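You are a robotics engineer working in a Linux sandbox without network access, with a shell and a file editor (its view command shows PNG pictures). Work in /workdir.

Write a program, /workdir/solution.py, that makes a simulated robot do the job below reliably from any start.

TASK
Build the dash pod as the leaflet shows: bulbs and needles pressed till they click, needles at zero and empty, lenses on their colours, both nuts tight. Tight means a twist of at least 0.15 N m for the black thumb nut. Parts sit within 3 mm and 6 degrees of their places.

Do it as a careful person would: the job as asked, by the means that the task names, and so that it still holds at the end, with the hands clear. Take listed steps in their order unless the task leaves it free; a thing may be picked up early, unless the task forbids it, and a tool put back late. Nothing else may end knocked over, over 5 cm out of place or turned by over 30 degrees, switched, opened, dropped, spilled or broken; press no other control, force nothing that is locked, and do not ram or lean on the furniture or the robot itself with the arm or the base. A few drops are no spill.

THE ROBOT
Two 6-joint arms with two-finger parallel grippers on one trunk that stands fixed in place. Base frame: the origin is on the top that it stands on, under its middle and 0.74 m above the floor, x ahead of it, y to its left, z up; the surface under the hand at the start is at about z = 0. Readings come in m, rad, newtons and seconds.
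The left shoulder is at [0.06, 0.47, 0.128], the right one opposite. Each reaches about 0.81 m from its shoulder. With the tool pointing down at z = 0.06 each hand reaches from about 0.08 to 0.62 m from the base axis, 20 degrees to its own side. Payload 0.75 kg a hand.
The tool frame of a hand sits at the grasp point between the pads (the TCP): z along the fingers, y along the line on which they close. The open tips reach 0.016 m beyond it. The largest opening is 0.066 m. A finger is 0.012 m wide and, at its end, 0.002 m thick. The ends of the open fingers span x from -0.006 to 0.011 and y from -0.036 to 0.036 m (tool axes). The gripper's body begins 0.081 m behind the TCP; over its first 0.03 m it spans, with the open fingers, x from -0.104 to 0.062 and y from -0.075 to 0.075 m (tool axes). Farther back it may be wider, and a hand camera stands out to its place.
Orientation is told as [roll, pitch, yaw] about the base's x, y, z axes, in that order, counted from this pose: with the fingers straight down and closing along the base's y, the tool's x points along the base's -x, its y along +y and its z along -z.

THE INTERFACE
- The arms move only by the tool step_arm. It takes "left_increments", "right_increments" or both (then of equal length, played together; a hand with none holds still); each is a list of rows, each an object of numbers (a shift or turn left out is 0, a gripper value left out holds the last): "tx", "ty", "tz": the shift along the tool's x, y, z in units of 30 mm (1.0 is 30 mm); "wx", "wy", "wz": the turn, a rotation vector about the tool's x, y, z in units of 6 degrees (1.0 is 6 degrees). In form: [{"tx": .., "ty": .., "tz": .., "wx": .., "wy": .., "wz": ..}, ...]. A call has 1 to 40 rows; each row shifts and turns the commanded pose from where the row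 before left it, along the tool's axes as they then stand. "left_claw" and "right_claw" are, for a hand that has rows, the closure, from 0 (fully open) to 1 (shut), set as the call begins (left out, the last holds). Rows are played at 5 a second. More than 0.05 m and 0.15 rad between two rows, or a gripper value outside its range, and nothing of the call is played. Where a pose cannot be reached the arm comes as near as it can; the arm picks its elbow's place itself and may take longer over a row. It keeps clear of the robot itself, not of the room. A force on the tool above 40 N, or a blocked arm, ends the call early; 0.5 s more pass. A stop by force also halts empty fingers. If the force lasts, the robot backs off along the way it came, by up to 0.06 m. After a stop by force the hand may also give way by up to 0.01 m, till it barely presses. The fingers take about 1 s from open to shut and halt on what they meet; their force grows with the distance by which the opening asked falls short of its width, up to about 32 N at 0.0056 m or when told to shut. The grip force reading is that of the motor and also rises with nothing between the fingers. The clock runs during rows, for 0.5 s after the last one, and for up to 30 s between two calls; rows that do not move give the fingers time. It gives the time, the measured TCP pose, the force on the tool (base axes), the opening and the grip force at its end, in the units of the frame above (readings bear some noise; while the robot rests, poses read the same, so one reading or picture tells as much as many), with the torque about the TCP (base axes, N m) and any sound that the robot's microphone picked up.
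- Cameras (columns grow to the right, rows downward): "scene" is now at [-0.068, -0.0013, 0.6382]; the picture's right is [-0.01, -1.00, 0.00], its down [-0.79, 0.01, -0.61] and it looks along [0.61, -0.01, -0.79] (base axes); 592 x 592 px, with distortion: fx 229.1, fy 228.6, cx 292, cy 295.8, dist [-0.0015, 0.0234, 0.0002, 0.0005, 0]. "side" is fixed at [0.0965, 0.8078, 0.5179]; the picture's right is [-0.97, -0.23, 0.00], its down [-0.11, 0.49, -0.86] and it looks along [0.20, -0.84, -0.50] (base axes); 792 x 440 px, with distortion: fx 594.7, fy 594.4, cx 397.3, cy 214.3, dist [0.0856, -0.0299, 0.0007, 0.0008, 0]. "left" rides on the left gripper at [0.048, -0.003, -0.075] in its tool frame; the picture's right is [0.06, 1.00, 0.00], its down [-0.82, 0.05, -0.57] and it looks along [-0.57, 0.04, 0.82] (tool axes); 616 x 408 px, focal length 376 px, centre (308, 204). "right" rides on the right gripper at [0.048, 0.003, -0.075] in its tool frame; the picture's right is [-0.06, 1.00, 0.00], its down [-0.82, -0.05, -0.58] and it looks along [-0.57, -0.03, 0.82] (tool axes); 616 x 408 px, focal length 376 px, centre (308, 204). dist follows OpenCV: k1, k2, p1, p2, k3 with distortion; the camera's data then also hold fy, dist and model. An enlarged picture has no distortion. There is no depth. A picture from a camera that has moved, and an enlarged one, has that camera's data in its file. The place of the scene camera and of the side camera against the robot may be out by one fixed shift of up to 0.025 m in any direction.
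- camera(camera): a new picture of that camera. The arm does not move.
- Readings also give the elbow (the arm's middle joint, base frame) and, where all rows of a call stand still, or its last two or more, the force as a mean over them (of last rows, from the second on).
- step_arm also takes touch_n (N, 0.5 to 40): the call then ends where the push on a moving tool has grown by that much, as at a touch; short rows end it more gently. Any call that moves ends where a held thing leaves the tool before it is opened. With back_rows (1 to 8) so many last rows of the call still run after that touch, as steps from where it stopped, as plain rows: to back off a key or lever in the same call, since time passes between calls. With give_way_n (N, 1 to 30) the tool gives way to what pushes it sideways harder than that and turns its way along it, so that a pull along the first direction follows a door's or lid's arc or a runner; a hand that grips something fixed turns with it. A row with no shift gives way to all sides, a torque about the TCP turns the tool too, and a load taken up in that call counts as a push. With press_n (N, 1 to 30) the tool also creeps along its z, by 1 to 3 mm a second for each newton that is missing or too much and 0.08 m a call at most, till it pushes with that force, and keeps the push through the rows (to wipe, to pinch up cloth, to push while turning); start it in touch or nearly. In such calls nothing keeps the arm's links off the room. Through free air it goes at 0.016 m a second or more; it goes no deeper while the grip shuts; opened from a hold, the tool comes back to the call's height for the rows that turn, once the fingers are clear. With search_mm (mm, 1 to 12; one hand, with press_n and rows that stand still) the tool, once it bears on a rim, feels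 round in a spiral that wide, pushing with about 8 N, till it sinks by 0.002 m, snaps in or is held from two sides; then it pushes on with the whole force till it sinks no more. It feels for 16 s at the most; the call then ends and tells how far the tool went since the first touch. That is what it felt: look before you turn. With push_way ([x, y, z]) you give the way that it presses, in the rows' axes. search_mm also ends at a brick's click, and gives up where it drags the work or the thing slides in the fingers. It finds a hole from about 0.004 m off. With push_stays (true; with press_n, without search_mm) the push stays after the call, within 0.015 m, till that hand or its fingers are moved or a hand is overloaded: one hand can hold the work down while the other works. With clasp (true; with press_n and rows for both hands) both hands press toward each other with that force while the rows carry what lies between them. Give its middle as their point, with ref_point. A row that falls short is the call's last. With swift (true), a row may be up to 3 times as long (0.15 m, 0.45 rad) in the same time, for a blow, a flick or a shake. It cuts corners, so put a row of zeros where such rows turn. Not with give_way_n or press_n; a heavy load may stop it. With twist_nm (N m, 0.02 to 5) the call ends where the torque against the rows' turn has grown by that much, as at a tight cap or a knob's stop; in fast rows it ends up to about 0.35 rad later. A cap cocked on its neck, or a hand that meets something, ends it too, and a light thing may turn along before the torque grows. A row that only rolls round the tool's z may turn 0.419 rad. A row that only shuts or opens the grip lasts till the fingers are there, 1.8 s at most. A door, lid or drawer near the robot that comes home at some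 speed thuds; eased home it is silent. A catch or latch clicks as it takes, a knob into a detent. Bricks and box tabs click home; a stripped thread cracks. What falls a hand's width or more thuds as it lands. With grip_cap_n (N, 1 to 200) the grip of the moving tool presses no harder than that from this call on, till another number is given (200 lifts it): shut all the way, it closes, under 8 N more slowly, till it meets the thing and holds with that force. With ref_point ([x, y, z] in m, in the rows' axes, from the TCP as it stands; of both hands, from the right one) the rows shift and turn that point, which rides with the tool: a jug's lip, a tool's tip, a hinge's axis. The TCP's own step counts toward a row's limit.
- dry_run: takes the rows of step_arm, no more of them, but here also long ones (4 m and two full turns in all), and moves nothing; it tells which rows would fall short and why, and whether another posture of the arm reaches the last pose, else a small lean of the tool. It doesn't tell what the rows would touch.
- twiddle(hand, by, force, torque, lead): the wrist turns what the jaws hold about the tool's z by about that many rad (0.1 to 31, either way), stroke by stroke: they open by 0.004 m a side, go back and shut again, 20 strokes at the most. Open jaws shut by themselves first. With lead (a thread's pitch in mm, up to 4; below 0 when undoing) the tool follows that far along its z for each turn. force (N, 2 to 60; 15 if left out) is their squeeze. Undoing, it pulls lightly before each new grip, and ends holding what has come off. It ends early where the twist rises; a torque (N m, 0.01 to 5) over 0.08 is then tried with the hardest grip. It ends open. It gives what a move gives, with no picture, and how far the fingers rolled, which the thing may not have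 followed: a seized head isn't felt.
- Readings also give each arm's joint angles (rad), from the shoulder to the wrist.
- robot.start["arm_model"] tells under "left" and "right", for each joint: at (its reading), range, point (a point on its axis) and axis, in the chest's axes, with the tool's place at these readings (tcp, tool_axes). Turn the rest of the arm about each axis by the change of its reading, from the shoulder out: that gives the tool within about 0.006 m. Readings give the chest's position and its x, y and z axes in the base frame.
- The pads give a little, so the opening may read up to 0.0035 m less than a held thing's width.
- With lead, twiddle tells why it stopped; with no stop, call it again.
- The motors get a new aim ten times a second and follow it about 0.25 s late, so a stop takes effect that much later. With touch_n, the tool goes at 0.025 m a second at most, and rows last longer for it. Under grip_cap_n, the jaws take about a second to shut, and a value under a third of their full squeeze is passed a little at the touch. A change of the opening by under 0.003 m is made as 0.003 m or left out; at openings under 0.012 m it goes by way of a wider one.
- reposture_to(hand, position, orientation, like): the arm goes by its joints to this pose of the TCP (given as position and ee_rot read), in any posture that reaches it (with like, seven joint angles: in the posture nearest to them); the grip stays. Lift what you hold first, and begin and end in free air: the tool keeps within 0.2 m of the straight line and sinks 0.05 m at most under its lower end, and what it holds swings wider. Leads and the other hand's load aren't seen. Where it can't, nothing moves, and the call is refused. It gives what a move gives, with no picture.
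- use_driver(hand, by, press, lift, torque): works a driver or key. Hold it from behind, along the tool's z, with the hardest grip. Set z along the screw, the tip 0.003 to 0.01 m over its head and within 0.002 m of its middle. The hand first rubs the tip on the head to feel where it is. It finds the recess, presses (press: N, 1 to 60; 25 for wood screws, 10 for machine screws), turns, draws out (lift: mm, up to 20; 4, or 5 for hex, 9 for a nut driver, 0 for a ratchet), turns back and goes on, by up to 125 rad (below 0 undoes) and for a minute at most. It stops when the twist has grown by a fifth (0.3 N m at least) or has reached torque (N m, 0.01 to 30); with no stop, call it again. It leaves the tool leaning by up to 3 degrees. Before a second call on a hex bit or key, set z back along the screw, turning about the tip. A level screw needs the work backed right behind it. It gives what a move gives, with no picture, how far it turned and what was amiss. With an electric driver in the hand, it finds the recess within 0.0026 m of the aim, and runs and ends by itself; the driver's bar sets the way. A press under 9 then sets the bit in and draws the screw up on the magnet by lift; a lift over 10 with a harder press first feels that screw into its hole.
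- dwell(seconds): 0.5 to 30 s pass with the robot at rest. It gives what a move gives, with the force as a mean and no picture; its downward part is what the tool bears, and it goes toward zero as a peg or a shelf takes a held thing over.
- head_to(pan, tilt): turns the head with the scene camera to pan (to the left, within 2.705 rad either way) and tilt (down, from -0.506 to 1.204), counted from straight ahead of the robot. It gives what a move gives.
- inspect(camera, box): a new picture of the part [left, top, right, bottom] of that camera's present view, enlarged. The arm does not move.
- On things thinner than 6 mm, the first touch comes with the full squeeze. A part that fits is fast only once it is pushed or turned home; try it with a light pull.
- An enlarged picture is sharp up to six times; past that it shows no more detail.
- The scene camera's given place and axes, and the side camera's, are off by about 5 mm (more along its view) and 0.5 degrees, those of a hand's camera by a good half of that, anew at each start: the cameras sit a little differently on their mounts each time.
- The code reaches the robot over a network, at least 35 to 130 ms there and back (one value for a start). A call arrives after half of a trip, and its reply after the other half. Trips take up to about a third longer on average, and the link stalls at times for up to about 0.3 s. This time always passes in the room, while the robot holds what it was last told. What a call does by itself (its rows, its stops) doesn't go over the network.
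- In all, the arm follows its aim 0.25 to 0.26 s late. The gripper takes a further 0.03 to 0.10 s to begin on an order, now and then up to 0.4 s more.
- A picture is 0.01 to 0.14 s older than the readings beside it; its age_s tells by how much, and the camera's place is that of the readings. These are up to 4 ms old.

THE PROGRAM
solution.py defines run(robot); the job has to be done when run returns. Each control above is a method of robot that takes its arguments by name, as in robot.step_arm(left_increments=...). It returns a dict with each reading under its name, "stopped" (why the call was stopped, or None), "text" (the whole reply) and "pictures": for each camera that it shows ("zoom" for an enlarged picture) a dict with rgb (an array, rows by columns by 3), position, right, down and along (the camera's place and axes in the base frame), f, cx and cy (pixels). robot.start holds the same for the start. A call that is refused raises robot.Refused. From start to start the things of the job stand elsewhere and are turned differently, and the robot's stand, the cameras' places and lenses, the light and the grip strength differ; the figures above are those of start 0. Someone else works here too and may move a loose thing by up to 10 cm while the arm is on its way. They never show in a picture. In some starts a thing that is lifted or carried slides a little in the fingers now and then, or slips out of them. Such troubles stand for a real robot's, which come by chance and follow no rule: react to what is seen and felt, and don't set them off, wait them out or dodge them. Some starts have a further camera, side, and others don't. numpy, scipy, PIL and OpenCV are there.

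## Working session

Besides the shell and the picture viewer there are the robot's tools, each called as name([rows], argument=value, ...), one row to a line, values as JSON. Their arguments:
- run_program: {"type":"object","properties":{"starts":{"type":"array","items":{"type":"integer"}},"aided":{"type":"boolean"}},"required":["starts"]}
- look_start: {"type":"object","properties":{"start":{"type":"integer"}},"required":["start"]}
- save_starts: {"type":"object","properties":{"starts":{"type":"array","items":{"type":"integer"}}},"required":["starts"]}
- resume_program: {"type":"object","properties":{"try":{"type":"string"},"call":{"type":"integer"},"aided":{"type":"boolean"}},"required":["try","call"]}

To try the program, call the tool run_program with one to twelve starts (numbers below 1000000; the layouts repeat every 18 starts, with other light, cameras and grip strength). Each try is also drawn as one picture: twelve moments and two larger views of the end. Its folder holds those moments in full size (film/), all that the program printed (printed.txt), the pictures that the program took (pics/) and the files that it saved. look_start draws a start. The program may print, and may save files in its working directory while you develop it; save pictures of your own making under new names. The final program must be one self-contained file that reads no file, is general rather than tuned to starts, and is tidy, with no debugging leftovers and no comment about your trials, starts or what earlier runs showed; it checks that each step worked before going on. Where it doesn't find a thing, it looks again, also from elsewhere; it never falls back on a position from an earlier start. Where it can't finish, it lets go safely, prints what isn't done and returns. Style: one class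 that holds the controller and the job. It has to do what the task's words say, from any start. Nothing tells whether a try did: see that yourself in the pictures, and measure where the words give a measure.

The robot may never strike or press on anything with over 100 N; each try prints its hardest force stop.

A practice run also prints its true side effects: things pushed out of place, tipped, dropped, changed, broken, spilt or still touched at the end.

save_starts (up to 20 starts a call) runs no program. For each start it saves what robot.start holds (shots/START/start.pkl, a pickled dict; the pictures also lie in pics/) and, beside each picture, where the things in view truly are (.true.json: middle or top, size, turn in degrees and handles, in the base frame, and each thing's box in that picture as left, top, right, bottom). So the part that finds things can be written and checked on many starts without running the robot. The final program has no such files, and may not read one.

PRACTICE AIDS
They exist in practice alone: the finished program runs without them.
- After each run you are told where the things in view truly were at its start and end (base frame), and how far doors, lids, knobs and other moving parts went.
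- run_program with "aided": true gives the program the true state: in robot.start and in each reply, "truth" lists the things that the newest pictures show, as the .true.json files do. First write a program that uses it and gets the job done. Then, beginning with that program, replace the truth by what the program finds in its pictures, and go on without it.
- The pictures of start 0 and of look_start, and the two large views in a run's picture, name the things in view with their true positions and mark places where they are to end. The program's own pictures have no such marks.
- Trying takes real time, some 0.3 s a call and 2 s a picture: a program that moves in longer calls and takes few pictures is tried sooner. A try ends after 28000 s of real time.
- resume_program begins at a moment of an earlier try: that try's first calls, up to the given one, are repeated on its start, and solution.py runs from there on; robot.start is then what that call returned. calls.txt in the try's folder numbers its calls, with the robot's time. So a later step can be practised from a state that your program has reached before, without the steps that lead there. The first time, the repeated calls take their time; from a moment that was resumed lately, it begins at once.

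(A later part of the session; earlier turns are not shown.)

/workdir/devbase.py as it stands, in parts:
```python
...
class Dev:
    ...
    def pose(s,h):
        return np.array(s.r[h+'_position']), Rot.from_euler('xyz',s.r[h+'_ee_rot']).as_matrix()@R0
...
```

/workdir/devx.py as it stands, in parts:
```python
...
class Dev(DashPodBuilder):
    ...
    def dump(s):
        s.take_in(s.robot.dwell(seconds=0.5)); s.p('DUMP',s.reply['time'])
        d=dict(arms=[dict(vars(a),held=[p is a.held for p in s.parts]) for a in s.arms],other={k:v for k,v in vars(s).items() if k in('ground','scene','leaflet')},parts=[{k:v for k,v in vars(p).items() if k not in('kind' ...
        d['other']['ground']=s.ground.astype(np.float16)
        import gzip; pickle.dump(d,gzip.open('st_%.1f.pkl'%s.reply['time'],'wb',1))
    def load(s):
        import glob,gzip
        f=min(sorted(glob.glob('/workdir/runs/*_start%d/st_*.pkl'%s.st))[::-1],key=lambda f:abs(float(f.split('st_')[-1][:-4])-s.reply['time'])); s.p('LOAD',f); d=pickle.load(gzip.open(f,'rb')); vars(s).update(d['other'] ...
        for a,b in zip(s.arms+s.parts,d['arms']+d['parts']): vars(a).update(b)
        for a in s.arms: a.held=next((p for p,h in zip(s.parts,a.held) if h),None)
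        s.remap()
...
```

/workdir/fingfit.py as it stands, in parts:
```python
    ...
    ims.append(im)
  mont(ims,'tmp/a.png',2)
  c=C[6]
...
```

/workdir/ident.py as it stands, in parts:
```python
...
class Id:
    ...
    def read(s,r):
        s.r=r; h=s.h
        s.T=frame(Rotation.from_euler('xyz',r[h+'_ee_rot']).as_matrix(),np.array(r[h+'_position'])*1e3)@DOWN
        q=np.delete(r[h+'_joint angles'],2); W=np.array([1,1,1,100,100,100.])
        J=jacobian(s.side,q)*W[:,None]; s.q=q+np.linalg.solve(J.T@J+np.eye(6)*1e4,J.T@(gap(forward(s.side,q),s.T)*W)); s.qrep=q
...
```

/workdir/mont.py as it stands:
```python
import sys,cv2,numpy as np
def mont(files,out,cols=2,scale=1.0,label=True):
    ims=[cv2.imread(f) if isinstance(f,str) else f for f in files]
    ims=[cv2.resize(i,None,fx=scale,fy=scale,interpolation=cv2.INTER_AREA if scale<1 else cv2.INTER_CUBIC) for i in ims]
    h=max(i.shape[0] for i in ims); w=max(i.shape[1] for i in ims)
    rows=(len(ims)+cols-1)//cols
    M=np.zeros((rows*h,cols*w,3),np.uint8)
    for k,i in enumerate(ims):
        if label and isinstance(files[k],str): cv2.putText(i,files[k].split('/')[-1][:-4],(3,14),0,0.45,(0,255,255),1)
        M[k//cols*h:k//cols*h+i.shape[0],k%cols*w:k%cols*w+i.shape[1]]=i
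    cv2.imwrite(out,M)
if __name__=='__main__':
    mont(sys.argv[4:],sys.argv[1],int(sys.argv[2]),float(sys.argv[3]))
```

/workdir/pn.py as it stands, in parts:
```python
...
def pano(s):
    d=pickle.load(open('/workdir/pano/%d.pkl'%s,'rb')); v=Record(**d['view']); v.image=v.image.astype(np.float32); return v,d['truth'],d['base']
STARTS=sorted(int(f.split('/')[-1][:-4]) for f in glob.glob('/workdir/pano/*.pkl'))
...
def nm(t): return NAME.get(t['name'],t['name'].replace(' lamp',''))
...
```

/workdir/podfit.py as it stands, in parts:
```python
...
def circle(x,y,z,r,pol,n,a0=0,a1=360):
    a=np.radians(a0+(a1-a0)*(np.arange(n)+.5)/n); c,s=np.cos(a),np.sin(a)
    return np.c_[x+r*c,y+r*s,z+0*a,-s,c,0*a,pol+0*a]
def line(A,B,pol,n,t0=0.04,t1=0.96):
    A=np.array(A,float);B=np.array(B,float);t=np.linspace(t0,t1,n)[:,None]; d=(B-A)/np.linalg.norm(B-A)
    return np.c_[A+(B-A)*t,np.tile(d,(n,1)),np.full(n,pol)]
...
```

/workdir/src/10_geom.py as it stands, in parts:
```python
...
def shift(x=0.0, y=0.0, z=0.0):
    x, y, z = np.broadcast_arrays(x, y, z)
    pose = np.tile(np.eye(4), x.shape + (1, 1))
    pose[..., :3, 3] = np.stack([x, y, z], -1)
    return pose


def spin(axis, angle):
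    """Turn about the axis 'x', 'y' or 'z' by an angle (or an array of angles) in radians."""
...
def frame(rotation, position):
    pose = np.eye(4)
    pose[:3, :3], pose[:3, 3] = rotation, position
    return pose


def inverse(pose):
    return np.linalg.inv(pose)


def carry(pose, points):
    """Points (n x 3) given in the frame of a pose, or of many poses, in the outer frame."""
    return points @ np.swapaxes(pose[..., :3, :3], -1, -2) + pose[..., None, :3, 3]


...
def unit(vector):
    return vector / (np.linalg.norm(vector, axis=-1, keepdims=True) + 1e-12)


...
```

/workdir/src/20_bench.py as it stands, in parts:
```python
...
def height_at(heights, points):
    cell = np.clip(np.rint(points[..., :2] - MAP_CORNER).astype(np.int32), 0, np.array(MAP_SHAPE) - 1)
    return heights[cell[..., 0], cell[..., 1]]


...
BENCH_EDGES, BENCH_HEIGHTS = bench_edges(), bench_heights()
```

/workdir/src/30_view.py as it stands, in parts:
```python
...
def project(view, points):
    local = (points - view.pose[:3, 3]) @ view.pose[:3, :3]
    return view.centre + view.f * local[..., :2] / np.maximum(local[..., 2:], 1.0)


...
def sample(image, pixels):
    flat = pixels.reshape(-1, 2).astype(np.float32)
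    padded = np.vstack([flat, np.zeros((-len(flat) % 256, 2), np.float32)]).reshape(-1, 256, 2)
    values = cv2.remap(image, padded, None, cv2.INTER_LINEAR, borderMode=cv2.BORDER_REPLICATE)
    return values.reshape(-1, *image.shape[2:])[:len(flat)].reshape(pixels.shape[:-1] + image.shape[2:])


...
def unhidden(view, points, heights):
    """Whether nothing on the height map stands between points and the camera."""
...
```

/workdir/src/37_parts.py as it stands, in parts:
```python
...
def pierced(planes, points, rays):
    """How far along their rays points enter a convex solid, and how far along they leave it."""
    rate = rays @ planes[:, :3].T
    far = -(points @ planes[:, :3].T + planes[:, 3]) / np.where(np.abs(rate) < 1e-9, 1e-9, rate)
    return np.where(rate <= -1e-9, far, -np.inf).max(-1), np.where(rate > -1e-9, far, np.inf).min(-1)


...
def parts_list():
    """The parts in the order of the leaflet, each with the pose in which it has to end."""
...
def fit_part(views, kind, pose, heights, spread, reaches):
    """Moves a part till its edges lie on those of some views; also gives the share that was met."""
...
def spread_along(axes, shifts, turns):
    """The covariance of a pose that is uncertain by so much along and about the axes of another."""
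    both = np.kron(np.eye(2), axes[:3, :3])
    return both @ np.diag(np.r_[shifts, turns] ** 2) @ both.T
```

```bash
cd /workdir && cat devx.py exp.py exp_nut.py pn.py; ls pano runs | head -70
```

```text
import pickle,time,os,json
np.set_printoptions(precision=2,suppress=True,linewidth=200)
MR=np.array([1,1,1,1e3,1e3,1e3]); DG=np.array([1,1,1,57.3,57.3,57.3])
ORG={s:o for ss,o in (((0,7,10,14),(350,-10)),((1,2,13,16),(350,-60)),((4,6,8),(350,40)),((3,11),(350,90)),((9,17),(250,-10)),((12,),(300,-10)),((5,),(300,20)),((15,),(300,40))) for s in ss}
def overlay(view,kind,pose,H,size=300):
    e=shown_edges(view,kind,pose,H); c=project(view,carry(pose,kind.skin)); s=np.ptp(c,axis=0).max()*1.5+20; lo=(c.min(0)+c.max(0))/2-s/2; sc=size/s
    im=cv2.warpAffine((255*(view.image[:,:,::-1]/255)**.8).astype(np.uint8),np.array([[sc,0,-lo[0]*sc],[0,sc,-lo[1]*sc]]),(size,size),flags=cv2.INTER_CUBIC)
    for a in (project(view,e[:,:3])-lo)*sc: cv2.circle(im,tuple((a*16).astype(int).tolist()),8,(0,255,0),-1,cv2.LINE_AA,4)
    return im
class Dev(DashPodBuilder):
    def __init__(s,robot):
        s.st=int(os.getcwd().split('start')[-1]); s.log=[]; s.t0=time.time(); s.f=open('log.txt','w'); s.n=0; os.makedirs('ov',exist_ok=True)
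        if 'left' not in robot.start.get('pictures',{}):
            robot.start['pictures']={c:robot.camera(camera=c)['pictures'][c] for c in('left','right')}
        super().__init__(robot)
    def p(s,*a): print('%.0f'%s.reply['time'],*a,file=s.f,flush=True)
    def take_in(s,reply):
        super().take_in(reply)
        x={k:v for k,v in reply.items() if not k.startswith(('left_','right_','chest','head','left j','right j')) and k not in('time','text','pictures','truth','arm_model') and v and k!='arm_model'}
        x.pop('arm_model',0)
        if x: s.p('   REPLY',x)
    def note(s,tag,*a):
        if not isinstance(tag,str):
            view,expected=a; s.p('   look',tag.name,'share %.2f'%view.share,gap(expected,view.pose)*MR); return
        if tag in('refit','grip'):
            part,view,pose,share=a[:4]; old=a[4] if len(a)>4 else part.pose; M=shift(*part.kind.middle); s.n+=1
            s.log.append(dict(kind='fit',n=s.n,tag=tag,name=part.kind.name,view=dict(vars(view),image=view.image.round().astype(np.uint8)),old=old,new=pose,spread=a[5]))
            im=overlay(view,part.kind,pose,s.heights); cv2.putText(im,'%d %s %.2f'%(s.n,tag,share),(3,14),0,.5,(0,0,255),1); cv2.imwrite('ov/%03d.jpg'%s.n,im)
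            s.p(tag,'#%d'%s.n,part.kind.name,'share %.2f'%share,'moved',gap(old@M,pose@M)*DG,'at',pose[:3,3])
        elif tag in('at grasp','closed'): s.p(tag,gap(a[1],s.tool(a[0]))*DG,'w %.1f'%a[0].width,'F',a[0].force)
        elif tag in('over','pushed'): s.log.append(dict(kind='push',tag=tag,F=a[3:],**{k:getattr(a[0],k) for k in('side','q','aim_q','force','torque','lag')})); s.p(tag,*a[3:],gap(a[2],s.tool(a[0])@a[1].grip)*DG,'w %.1f'%a[0].width,'F',a[0].force)
        else: s.p(tag,*a)
    def truth(s):
        tr=s.robot.camera(camera='scene')['truth']; tr=tr['things'] if isinstance(tr,dict) else tr
        for t in tr: t['c']=np.array(t['centre'])*1e3-np.r_[ORG[s.st%18],0]
        return tr
    def from_truth(s):
        names={'bulb':'dash bulb','nut':'black thumb nut','cover':'dash pod cover'}; tr=s.truth(); tr.sort(key=lambda t:t['tilt'])
        for p in s.parts:
            n=names.get(p.kind.name,p.kind.name.replace(' lens',' lamp lens')); t=next(t for t in tr if t['name']==n); tr.remove(t); k=p.kind
            if not t['tilt']:
                P=spin('z',np.radians(t['yaw']+90))@frame(p.seat[:3,:3],(0,0,0)); c=carry(frame(p.seat[:3,:3],(0,0,0)),np.vstack([q.corners for q in k.pieces]))
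                p.pose=shift(*t['c'])@spin('z',np.radians(t['yaw']+90))@shift(*-(c.min(0)+c.max(0))/2)@frame(p.seat[:3,:3],(0,0,0))
            else:
                v=s.scene_view(t['c'][:2]-60,t['c'][:2]+60); out=[]
                for az in range(0,360,20):
                  for yaw in ([0] if k.round else range(0,360,30)):
                    P=shift(*t['c'])@spin('z',np.radians(az))@spin('y',np.radians(t['tilt']))@spin('z',np.radians(yaw))@shift(*-k.middle)
                    out.append(fit_part([v],k,P,s.ground,spread_along(np.eye(4),(1,1,.3),(.01,.01,.2)),(1.5,1) if k.round else (2,))[::-1])
                p.pose=max(out,key=lambda a:a[0])[1]
        s.remap()
    def save(s): pickle.dump(s.log,open('log.pkl','wb'))
    def dump(s):
        s.take_in(s.robot.dwell(seconds=0.5)); s.p('DUMP',s.reply['time'])
        d=dict(arms=[dict(vars(a),held=[p is a.held for p in s.parts]) for a in s.arms],other={k:v for k,v in vars(s).items() if k in('ground','scene','leaflet')},parts=[{k:v for k,v in vars(p).items() if k not in('kind','seat')} for p in s.parts])
        d['other']['ground']=s.ground.astype(np.float16)
        import gzip; pickle.dump(d,gzip.open('st_%.1f.pkl'%s.reply['time'],'wb',1))
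    def load(s):
        import glob,gzip
        f=min(sorted(glob.glob('/workdir/runs/*_start%d/st_*.pkl'%s.st))[::-1],key=lambda f:abs(float(f.split('st_')[-1][:-4])-s.reply['time'])); s.p('LOAD',f); d=pickle.load(gzip.open(f,'rb')); vars(s).update(d['other']); s.ground=s.ground.astype(np.float32)
        for a,b in zip(s.arms+s.parts,d['arms']+d['parts']): vars(a).update(b)
        for a in s.arms: a.held=next((p for p,h in zip(s.parts,a.held) if h),None)
        s.remap()
    def begin(s):
        if s.robot.start['time']>5: return s.load()
        for a in s.arms: s.park(a)
        s.find_bench(); s.from_truth()
        for a in s.arms: s.calibrate(a)
        s.dump()
    def tr(s,part):
        names={'bulb':'dash bulb','nut':'black thumb nut','cover':'dash pod cover'}; n=names.get(part.kind.name,part.kind.name.replace(' lens',' lamp lens'))
        c=carry(part.seat if part.pose is None else part.pose,part.kind.middle[None])[0]
        t=min((t for t in s.truth() if t['name']==n),key=lambda t:np.linalg.norm(t['c']-c),default=None)
        s.p('TRUTH',n,*((t['c'],t['tilt'],t['yaw']) if t else ()),'clicked',part.clicked)
def run(robot):
    d=Dev(robot)
    for a in d.arms: d.park(a)
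    d.find_bench(); v=d.panorama(); t=d.truth()
    pickle.dump(dict(view=dict(vars(v),image=v.image.round().astype(np.uint8)),truth=t,base=d.arms[0].base),open('/workdir/pano/%d.pkl'%d.st,'wb'))
def run(robot):
    d=Dev(robot); d.begin()
    try:
      p=d.parts[13]; d.bring(p); d.tr(p); p.pose=p.seat
      for p in d.parts[14:]:
        for _ in range(4):
            arm=next((arm for arm in d.arms if arm.held is p), None) or d.pick(p)
            seat=d.best_seat(arm,p)
            if seat is not None: break
            d.set_down(arm,p)
        seats=p.seat@spin('z',np.radians(np.arange(0,360,3))); q=joints_for(arm,seats@inverse(p.grip)); seat=seats[np.abs(q[:,5]-2.8*arm.side).argmin()]
        G=lambda: seat@inverse(p.grip)
        d.travel(arm, joints_for(arm, shift(z=24) @ G())); d.check_grip(arm,p)
        d.glide(arm, shift(z=9) @ G(), 5); d.check_grip(arm,p)
        bias=d.settle(arm, shift(z=0)@G(), (0.6,0.6,3), p.grip, 8)
        d.push(arm, G(), 3); d.note('pushed',arm,p,seat,3); d.tr(p); d.p('grip',p.grip[:3])
        st=lambda tag: d.p(tag,(d.tool(arm)@p.grip)[:3,3],'lag5 %.0f'%((arm.aim_q-arm.q)[5]*1e3),'w %.1f'%arm.width,arm.force,arm.torque)
        d.roll(arm,5.6,0.2); st('first'); d.tr(p)
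        T=d.tool(arm); d.push(arm,T,-4); st('pull'); d.ease(arm); st('ease')
        z=71.5
        for i in range(8):
            d.jaws(arm,33,rows=4); d.roll(arm,-5.6,0.39); st('back')
            T=d.tool(arm); yaw=np.arctan2(-T[1,0],-T[0,0]); T=shift(*p.seat[:2,3],z+6.5)@spin('z',yaw)@DOWN@shift(-0.5,0,-TIP)
            d.look(arm); d.settle(arm,T,(1,1,1.2),tries=3)
            d.jaws(arm,0,rows=5); p.grip=inverse(d.tool(arm))@shift(*p.seat[:2,3],z); d.ease(arm); st('closed')
            if i<4: d.roll(arm,5.6,0.3); st('rolled'); d.tr(p)
            else:
                for k in range(14):
                    d.roll(arm,0.4,0.15); st('  step'); d.tr(p)
                    if abs(arm.torque[2])>0.15:
                        for k in range(6): d.roll(arm,0.1,0.15); st('  more'); d.tr(p)
                        break
                if abs(arm.torque[2])>0.15: break
            z=max(65.3,z-1.1)
        d.ease(arm); st('eased'); d.jaws(arm,33,rows=4); d.glide(arm,shift(z=30)@d.tool(arm)); d.tr(p)
        break
    finally: d.save()
import glob,pickle
exec(''.join(open(f).read() for f in sorted(glob.glob('/workdir/src/*.py')))+open('/workdir/devx.py').read())
from mont import mont
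def pano(s):
    d=pickle.load(open('/workdir/pano/%d.pkl'%s,'rb')); v=Record(**d['view']); v.image=v.image.astype(np.float32); return v,d['truth'],d['base']
STARTS=sorted(int(f.split('/')[-1][:-4]) for f in glob.glob('/workdir/pano/*.pkl'))
NAME={'dash bulb':'bulb','black thumb nut':'nut','dash pod cover':'cover'}
def nm(t): return NAME.get(t['name'],t['name'].replace(' lamp',''))
def ground_point(v,px,z):
    r=v.pose[:3,:3]@np.r_[(np.array(px)-v.centre)/v.f,1]; return v.pose[:3,3]+r*(z-v.pose[2,3])/r[2]
pano:
18.pkl
19.pkl
21.pkl
23.pkl
28.pkl
29.pkl
30.pkl
31.pkl
35.pkl

runs:
002_start1
003_start0
004_start0
005_start0
005_start7
006_start0
007_start0
008_start0
009_start7
010_start7
011_start22
011_start7
012_start22
013_start22
014_start22
015_start22
015_start25
016_start0
016_start13
016_start4
017_start7
018_start7
019_start7
020_start7
021_start7
022_start7
023_start7
024_start7
025_start18
025_start19
025_start21
025_start23
025_start28
025_start29
025_start30
025_start31
025_start35
```

View /workdir/start0/pics/000_scene.png

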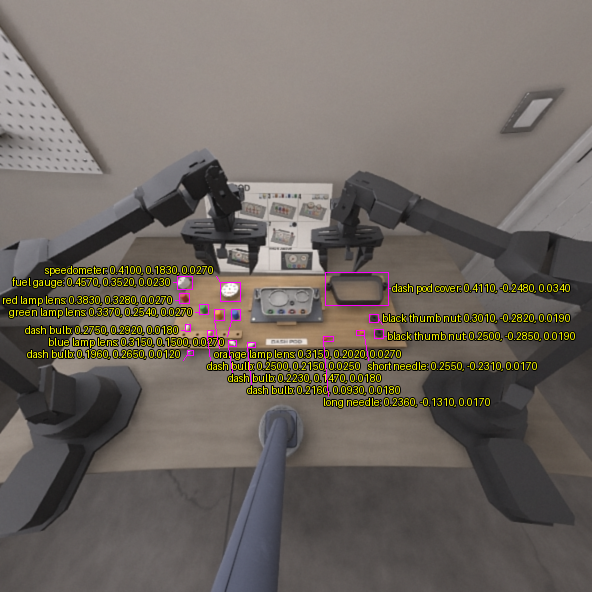

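```bash
cd /workdir && cat > t.py <<'E'
from pn import *
for s in (18,31):
    v,t,b=pano(s)
    im=(255*(v.image[:,:,::-1]/255)**.8).astype(np.uint8).copy()
    im[v.covered>0]//=2
    cv2.imwrite('tmp/p%d.jpg'%s,cv2.resize(im,None,fx=.8,fy=.8,interpolation=cv2.INTER_AREA))
    print(v.image.shape,v.pose[:3,3],v.f)
    for a in t: print(a['name'],a['c'],a.get('tilt'),a.get('yaw'))
E
python t.py
```

```text
(931, 2434, 3) [-435.37   -1.21  615.94] 1426.15
green lamp lens [-13. 264.  27.] 0 -94.0
blue lamp lens [-35. 160.  27.] 0 -90.0
red lamp lens [ 33. 338.  27.] 0 93.0
orange lamp lens [-35. 212.  27.] 0 -90.0
speedometer [ 60. 193.  27.] 0 -90.0
fuel gauge [107. 362.  23.] 26 -56.0
dash pod cover [  61. -238.   34.] 0 -90.0
dash bulb [-75. 302.  18.] 90 176.0
dash bulb [-154.  275.   12.] 180 180.0
dash bulb [-100.  225.   25.] 0 -90.0
dash bulb [-127.  157.   18.] 90 2.0
dash bulb [-134.  103.   18.] 90 51.0
long needle [-114. -121.   17.] 0 52.0
short needle [ -95. -221.   17.] 0 -90.0
black thumb nut [-100. -275.   19.] 0 -90.0
black thumb nut [ -49. -272.   19.] 0 83.0
(1367, 2908, 3) [-427.9    32.1   637.67] 1648.35
green lamp lens [-48. 277.  27.] 0 -67.0
blue lamp lens [-35. 160.  27.] 0 -90.0
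red lamp lens [-35. 316.  27.] 0 -90.0
orange lamp lens [-35. 212.  27.] 0 -90.0
speedometer [ 83. 174.  27.] 0 -81.0
fuel gauge [ 35. 323.  27.] 0 145.0
dash pod cover [ 143. -309.   31.] 6 9.0
dash bulb [-72. 321.  18.] 90 9.0
dash bulb [-100.  265.   25.] 0 -90.0
dash bulb [-100.  225.   25.] 0 -90.0
dash bulb [-150.  167.    9.] 126 152.0
dash bulb [-157.  146.    6.] 90 150.0
long needle [-157. -129.    5.] 0 -7.0
short needle [ -65. -192.   17.] 0 111.0
black thumb nut [-158. -266.   12.] 90 96.0
black thumb nut [ -27. -386.    7.] 180 3.0
```

View /workdir/tmp/p18.jpg

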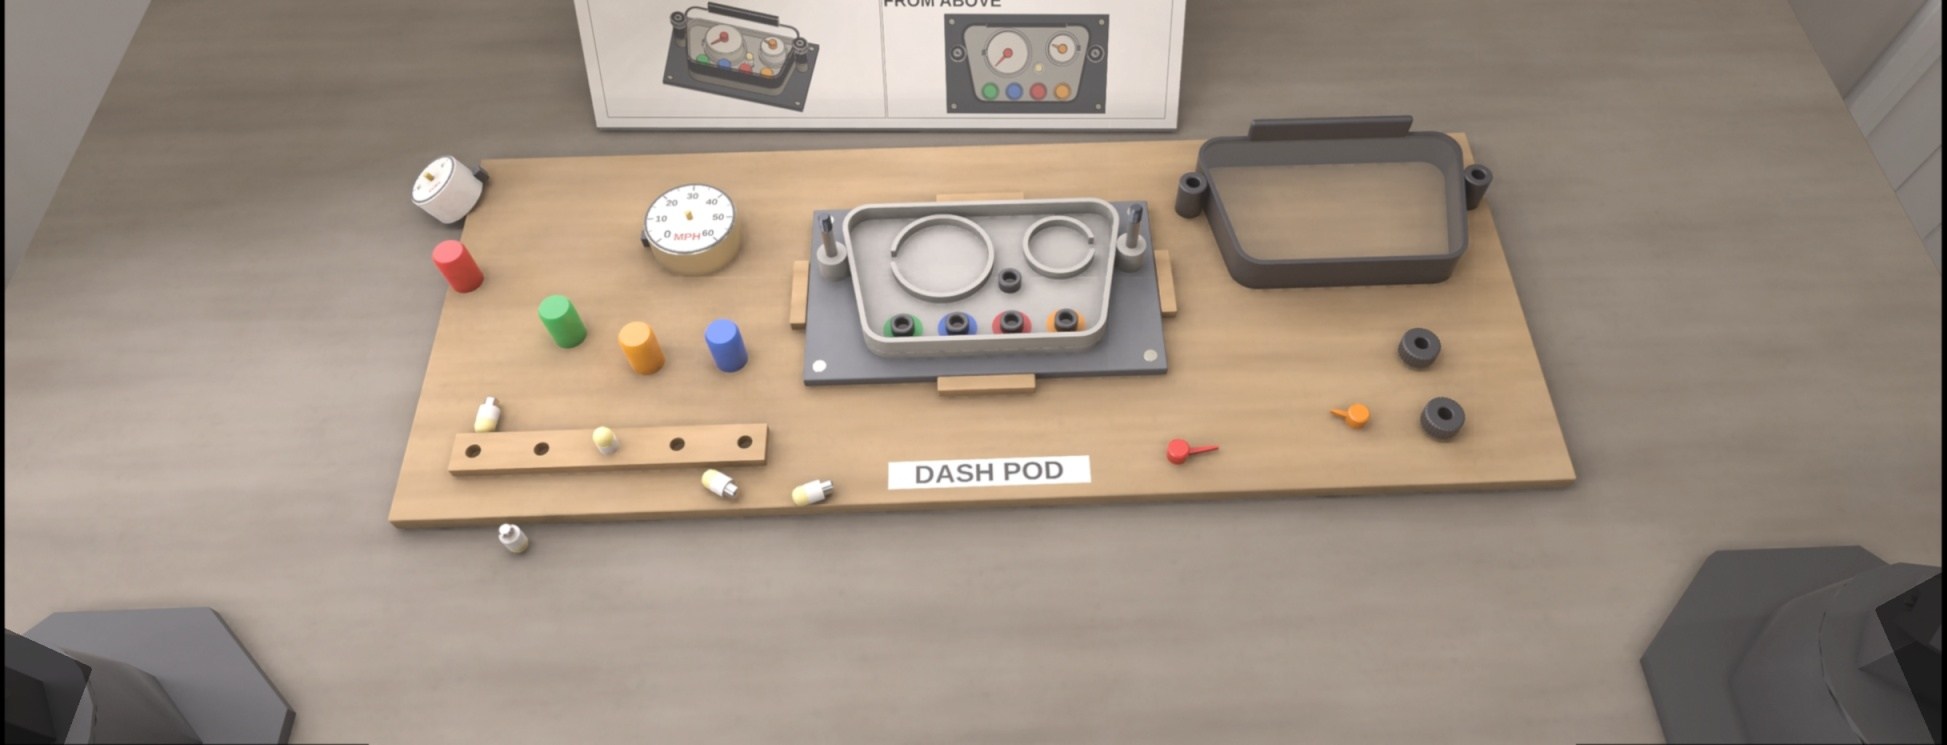

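View /workdir/tmp/p31.jpg

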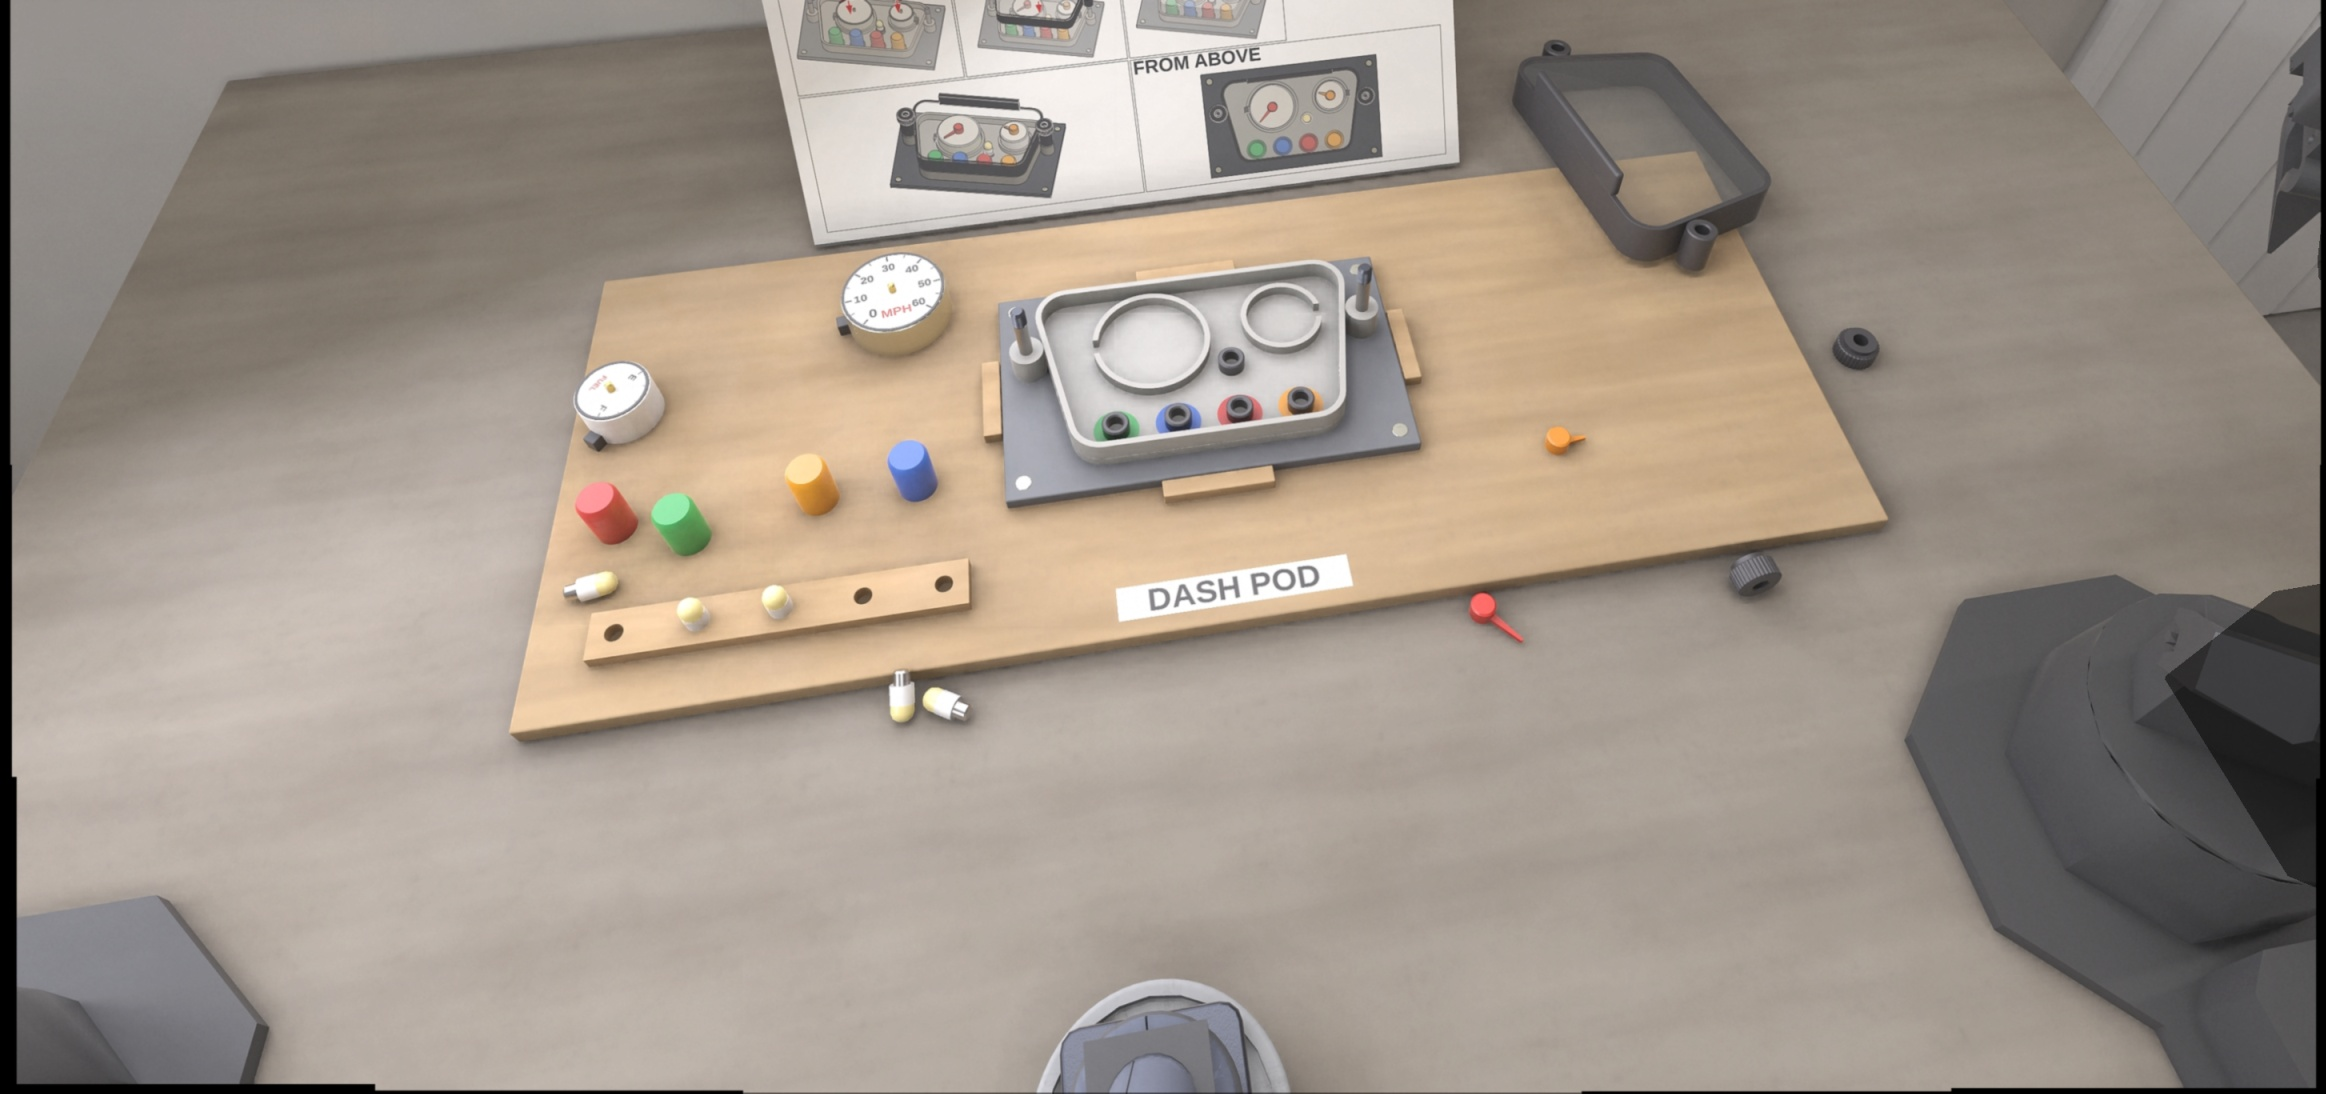

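```bash
cd /workdir && cat >> pn.py <<'E'
def ref(s):
    f='/workdir/tmp/ref%d.pkl'%s
    if os.path.exists(f): return pickle.load(open(f,'rb'))
    v,tr,b=pano(s); out=[]; K={p.kind.name:p for p in parts_list()}
    for t in tr:
        p=K[nm(t)]; k=p.kind; R=frame(p.seat[:3,:3],(0,0,0))
        if not t['tilt']:
            c=carry(R,np.vstack([q.corners for q in k.pieces]))
            P=shift(*t['c'])@spin('z',np.radians(t['yaw']+90))@shift(*-(c.min(0)+c.max(0))/2)@R
        else:
            o=[]
            for az in range(0,360,20) if t['tilt']<178 else [0]:
              for yaw in ([0] if k.round else [az2-az for az2 in (t['yaw']+90+np.degrees(np.arctan2(R[1,0],R[0,0])),)] if t['tilt']<60 else range(0,360,10)):
                P=shift(*t['c'])@spin('z',np.radians(az))@spin('y',np.radians(t['tilt']))@spin('z',np.radians(yaw))@shift(*-k.middle)
                o.append(fit_part([v],k,P,BENCH_HEIGHTS,spread_along(np.eye(4),(2,2,.5),(.03,.03,.2)),(3,2,1.5,1))[::-1])
            P=max(o,key=lambda a:a[0])[1]
        P,sh=fit_part([v],k,P,BENCH_HEIGHTS,spread_along(np.eye(4),(1,1,.3),(.01,.01,.03)),(1.5,1,.8))
        out.append((k.name,P,sh,t['tilt']))
    pickle.dump(out,open(f,'wb')); return out
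E
cat > t.py <<'E'
from pn import *
import matplotlib; matplotlib.use('Agg'); import matplotlib.pyplot as plt
K={p.kind.name:p.kind for p in parts_list()}
fig,ax=plt.subplots(1,2,figsize=(17,8)); D={}
for s in STARTS:
    v,tr,b=pano(s); R=ref(s)
    print(s,' '.join('%.2f'%r[2] for r in R))
    pts=np.c_[np.random.uniform(-10,10,200)+26,np.random.uniform(-10,10,200)+26,np.full(200,26)]
    w=np.median(sample(v.image,project(v,pts)),0); 
    lab=np.percentile(sample(v.image,project(v,np.c_[np.random.uniform(-129,-115,400),np.random.uniform(-55,55,400),np.full(400,12)])),80,axis=0)
    print('   floor',w,'label',lab)
    def add(c,px): D.setdefault(c,[]).append((px+5)/(w+5))
    for n,P,sh,_ in R:
        k=K[n]
        for i,pc in enumerate(k.pieces):
            d=pc.dots; rays=unit(carry(inverse(P),v.pose[None,:3,3])-d[:,:3]); ok=(rays*d[:,3:]).sum(1)>.35
            for q in k.pieces:
                e,l=pierced(q.planes+(0,0,0,.12),d[:,:3],rays); ok&=np.maximum(e,0)>=l
            if n=='cover': ok&=np.abs(d[:,5])<.5
            p=carry(P,d[ok,:3]); p=p[unhidden(v,p+(0,0,1),BENCH_HEIGHTS)]
            if len(p): add(pc.colour,sample(v.image,project(v,p[np.random.permutation(len(p))[:40]])))
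    p=np.c_[np.random.uniform(-135,135,300),np.random.uniform(-345,345,300),np.full(300,12.)]; p=p[height_at(BENCH_HEIGHTS,p)==12]; add('board',sample(v.image,project(v,p)))
    p=np.c_[np.random.uniform(-200,140,600),np.random.uniform(-450,450,600),np.full(600,0.)]; p=p[height_at(BENCH_HEIGHTS,p)==0]; add('table',sample(v.image,project(v,p)))
    p=np.c_[np.random.uniform(-55,-48,50),np.random.uniform(-95,95,50),np.full(50,20.)]; add('plate',sample(v.image,project(v,p)))
C=dict(metal='c',white='lightgrey',yellow='y',orange='orange',red='r',blue='b',green='g',brass='olive',black='k',board='peru',table='m',plate='navy')
for c,x in D.items():
    x=np.log(np.vstack(x)); f=np.c_[x[:,0]-x[:,1],x[:,1]-x[:,2],x.max(1)]
    print(c,np.median(f,0),(np.percentile(f,84,0)-np.percentile(f,16,0))/2)
    ax[0].scatter(f[:,0],f[:,1],s=2,c=C[c]); ax[1].scatter(f[:,0]+f[:,1],f[:,2],s=2,c=C[c])
ax[0].grid();ax[1].grid();ax[1].set_xlim(-.4,1.6);plt.tight_layout();plt.savefig('tmp/a.png',dpi=90)
E
time python t.py
```

```text
Traceback (most recent call last):
  File "/workdir/t.py", line 2, in <module>
    import matplotlib; matplotlib.use('Agg'); import matplotlib.pyplot as plt
    ^^^^^^^^^^^^^^^^^
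ModuleNotFoundError: No module named 'matplotlib'

real	0m0.340s
user	0m0.443s
sys	0m0.041s
```

View /workdir/tmp/a.png

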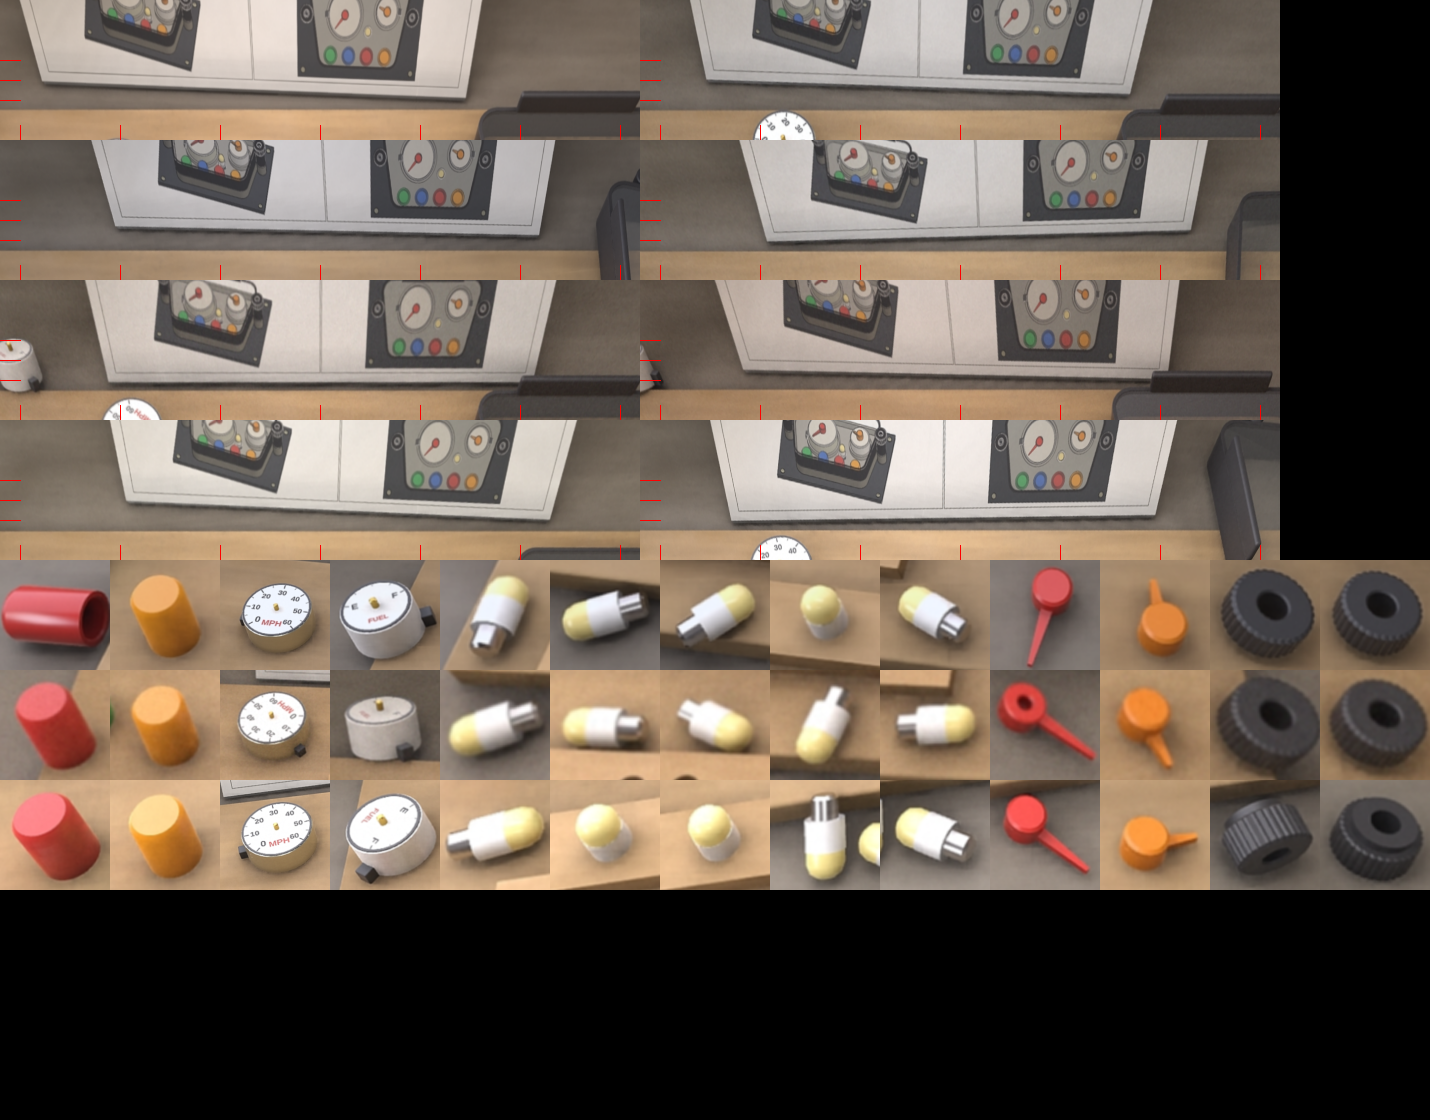

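```bash
cd /workdir && python - <<'E'
s=open('t.py').read()
s=s.replace("import matplotlib; matplotlib.use('Agg'); import matplotlib.pyplot as plt\n","").replace("fig,ax=plt.subplots(1,2,figsize=(17,8)); ","")
i=s.index("C=dict(")
s=s[:i]+'''C=dict(metal=(200,200,0),white=(160,160,160),yellow=(0,220,220),orange=(0,140,255),red=(0,0,255),blue=(255,0,0),green=(0,170,0),brass=(0,110,110),black=(0,0,0),board=(60,90,150),table=(255,0,255),plate=(128,0,0))
im=np.full((700,1400,3),255,np.uint8)
for g in np.arange(-2,2.1,.5):
    cv2.line(im,(int(250+g*250),0),(int(250+g*250),700),(225,)*3); cv2.line(im,(0,int(400-g*250)),(700,int(400-g*250)),(225,)*3)
    cv2.line(im,(700,int(150-g*250)),(1400,int(150-g*250)),(225,)*3)
    if g>=0: cv2.line(im,(int(850+g*350),0),(int(850+g*350),700),(225,)*3)
for c,x in D.items():
    x=np.log(np.vstack(x)); f=np.c_[x[:,0]-x[:,1],x[:,1]-x[:,2],x.max(1)]
    print(c,np.median(f,0),(np.percentile(f,84,0)-np.percentile(f,16,0))/2)
    for a in f:
        cv2.circle(im,(int(250+a[0]*250),int(400-a[1]*250)),1,C[c],-1)
        if a[0]+a[1]>-.4: cv2.circle(im,(int(850+(a[0]+a[1])*350),int(150-a[2]*250)),1,C[c],-1)
cv2.imwrite('tmp/a.png',im)
'''
open('t.py','w').write(s)
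E
time python t.py
```

```text
18 0.89 0.88 0.93 0.92 0.80 0.72 0.53 0.77 0.76 0.65 0.65 0.79 0.81 0.72 0.72 0.74
   floor [217.52 208.27 203.02] label [255.   255.   254.82]
19 0.86 0.92 0.87 0.91 0.80 0.80 0.51 0.86 0.77 0.85 0.66 0.84 0.76 0.77 0.78 0.77
   floor [188.93 187.   186.75] label [251.69 248.85 245.69]
21 0.88 0.95 0.80 0.93 0.82 0.70 0.37 0.76 0.78 0.87 0.60 0.77 0.87 0.82 0.74 0.74
   floor [184.   183.33 188.46] label [239.55 240.99 244.  ]
23 0.09 0.01 0.13 0.00 0.07 0.08 0.09 0.12 0.23 0.18 0.05 0.13 0.04 0.00 0.03 0.05
   floor [194.08 192.75 193.44] label [252.94 254.   253.22]
28 0.85 0.90 0.96 0.87 0.77 0.77 0.48 0.70 0.66 0.72 0.73 0.76 0.77 0.69 0.70 0.72
   floor [205.01 197.05 192.61] label [253.95 253.84 251.23]
29 0.88 0.96 0.70 0.85 0.77 0.74 0.53 0.65 0.84 0.91 0.62 0.69 0.75 0.76 0.62 0.70
   floor [191.51 180.56 175.75] label [238.96 233.06 228.23]
30 0.84 0.94 0.93 0.87 0.79 0.82 0.45 0.82 0.72 0.70 0.67 0.79 0.50 0.72 0.77 0.75
   floor [211.55 207.   200.85] label [254.58 254.67 254.45]
31 0.84 0.96 0.91 0.87 0.84 0.84 0.49 0.74 0.72 0.89 0.88 0.74 0.85 0.88 0.62 0.80
   floor [227.41 223.85 222.59] label [254.75 254.79 254.81]
35 0.90 0.88 0.89 0.91 0.78 0.83 0.52 0.81 0.78 0.70 0.76 0.76 0.85 0.75 0.69 0.78
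   floor [229.07 219.66 211.98] label [254.07 254.   254.  ]
green [-0.57  0.65 -0.47] [0.16 0.16 0.36]
blue [-0.2  -0.52 -0.28] [0.12 0.13 0.41]
red [ 0.88  0.07 -0.1 ] [0.22 0.11 0.28]
orange [ 0.46  0.8  -0.08] [0.15 0.3  0.24]
brass [ 0.17  0.33 -0.42] [0.08 0.15 0.13]
white [0.   0.   0.04] [0.05 0.06 0.28]
black [ 0.08  0.03 -1.17] [0.06 0.08 0.24]
metal [ 0.04  0.03 -0.26] [0.09 0.12 0.41]
yellow [0.07 0.31 0.08] [0.07 0.11 0.18]
board [ 0.17  0.24 -0.13] [0.03 0.05 0.18]
table [ 0.06  0.07 -0.42] [0.01 0.02 0.17]
plate [-0.02 -0.06 -0.6 ] [0.01 0.01 0.13]
real	0m18.094s
user	0m16.880s
sys	0m0.380s
```

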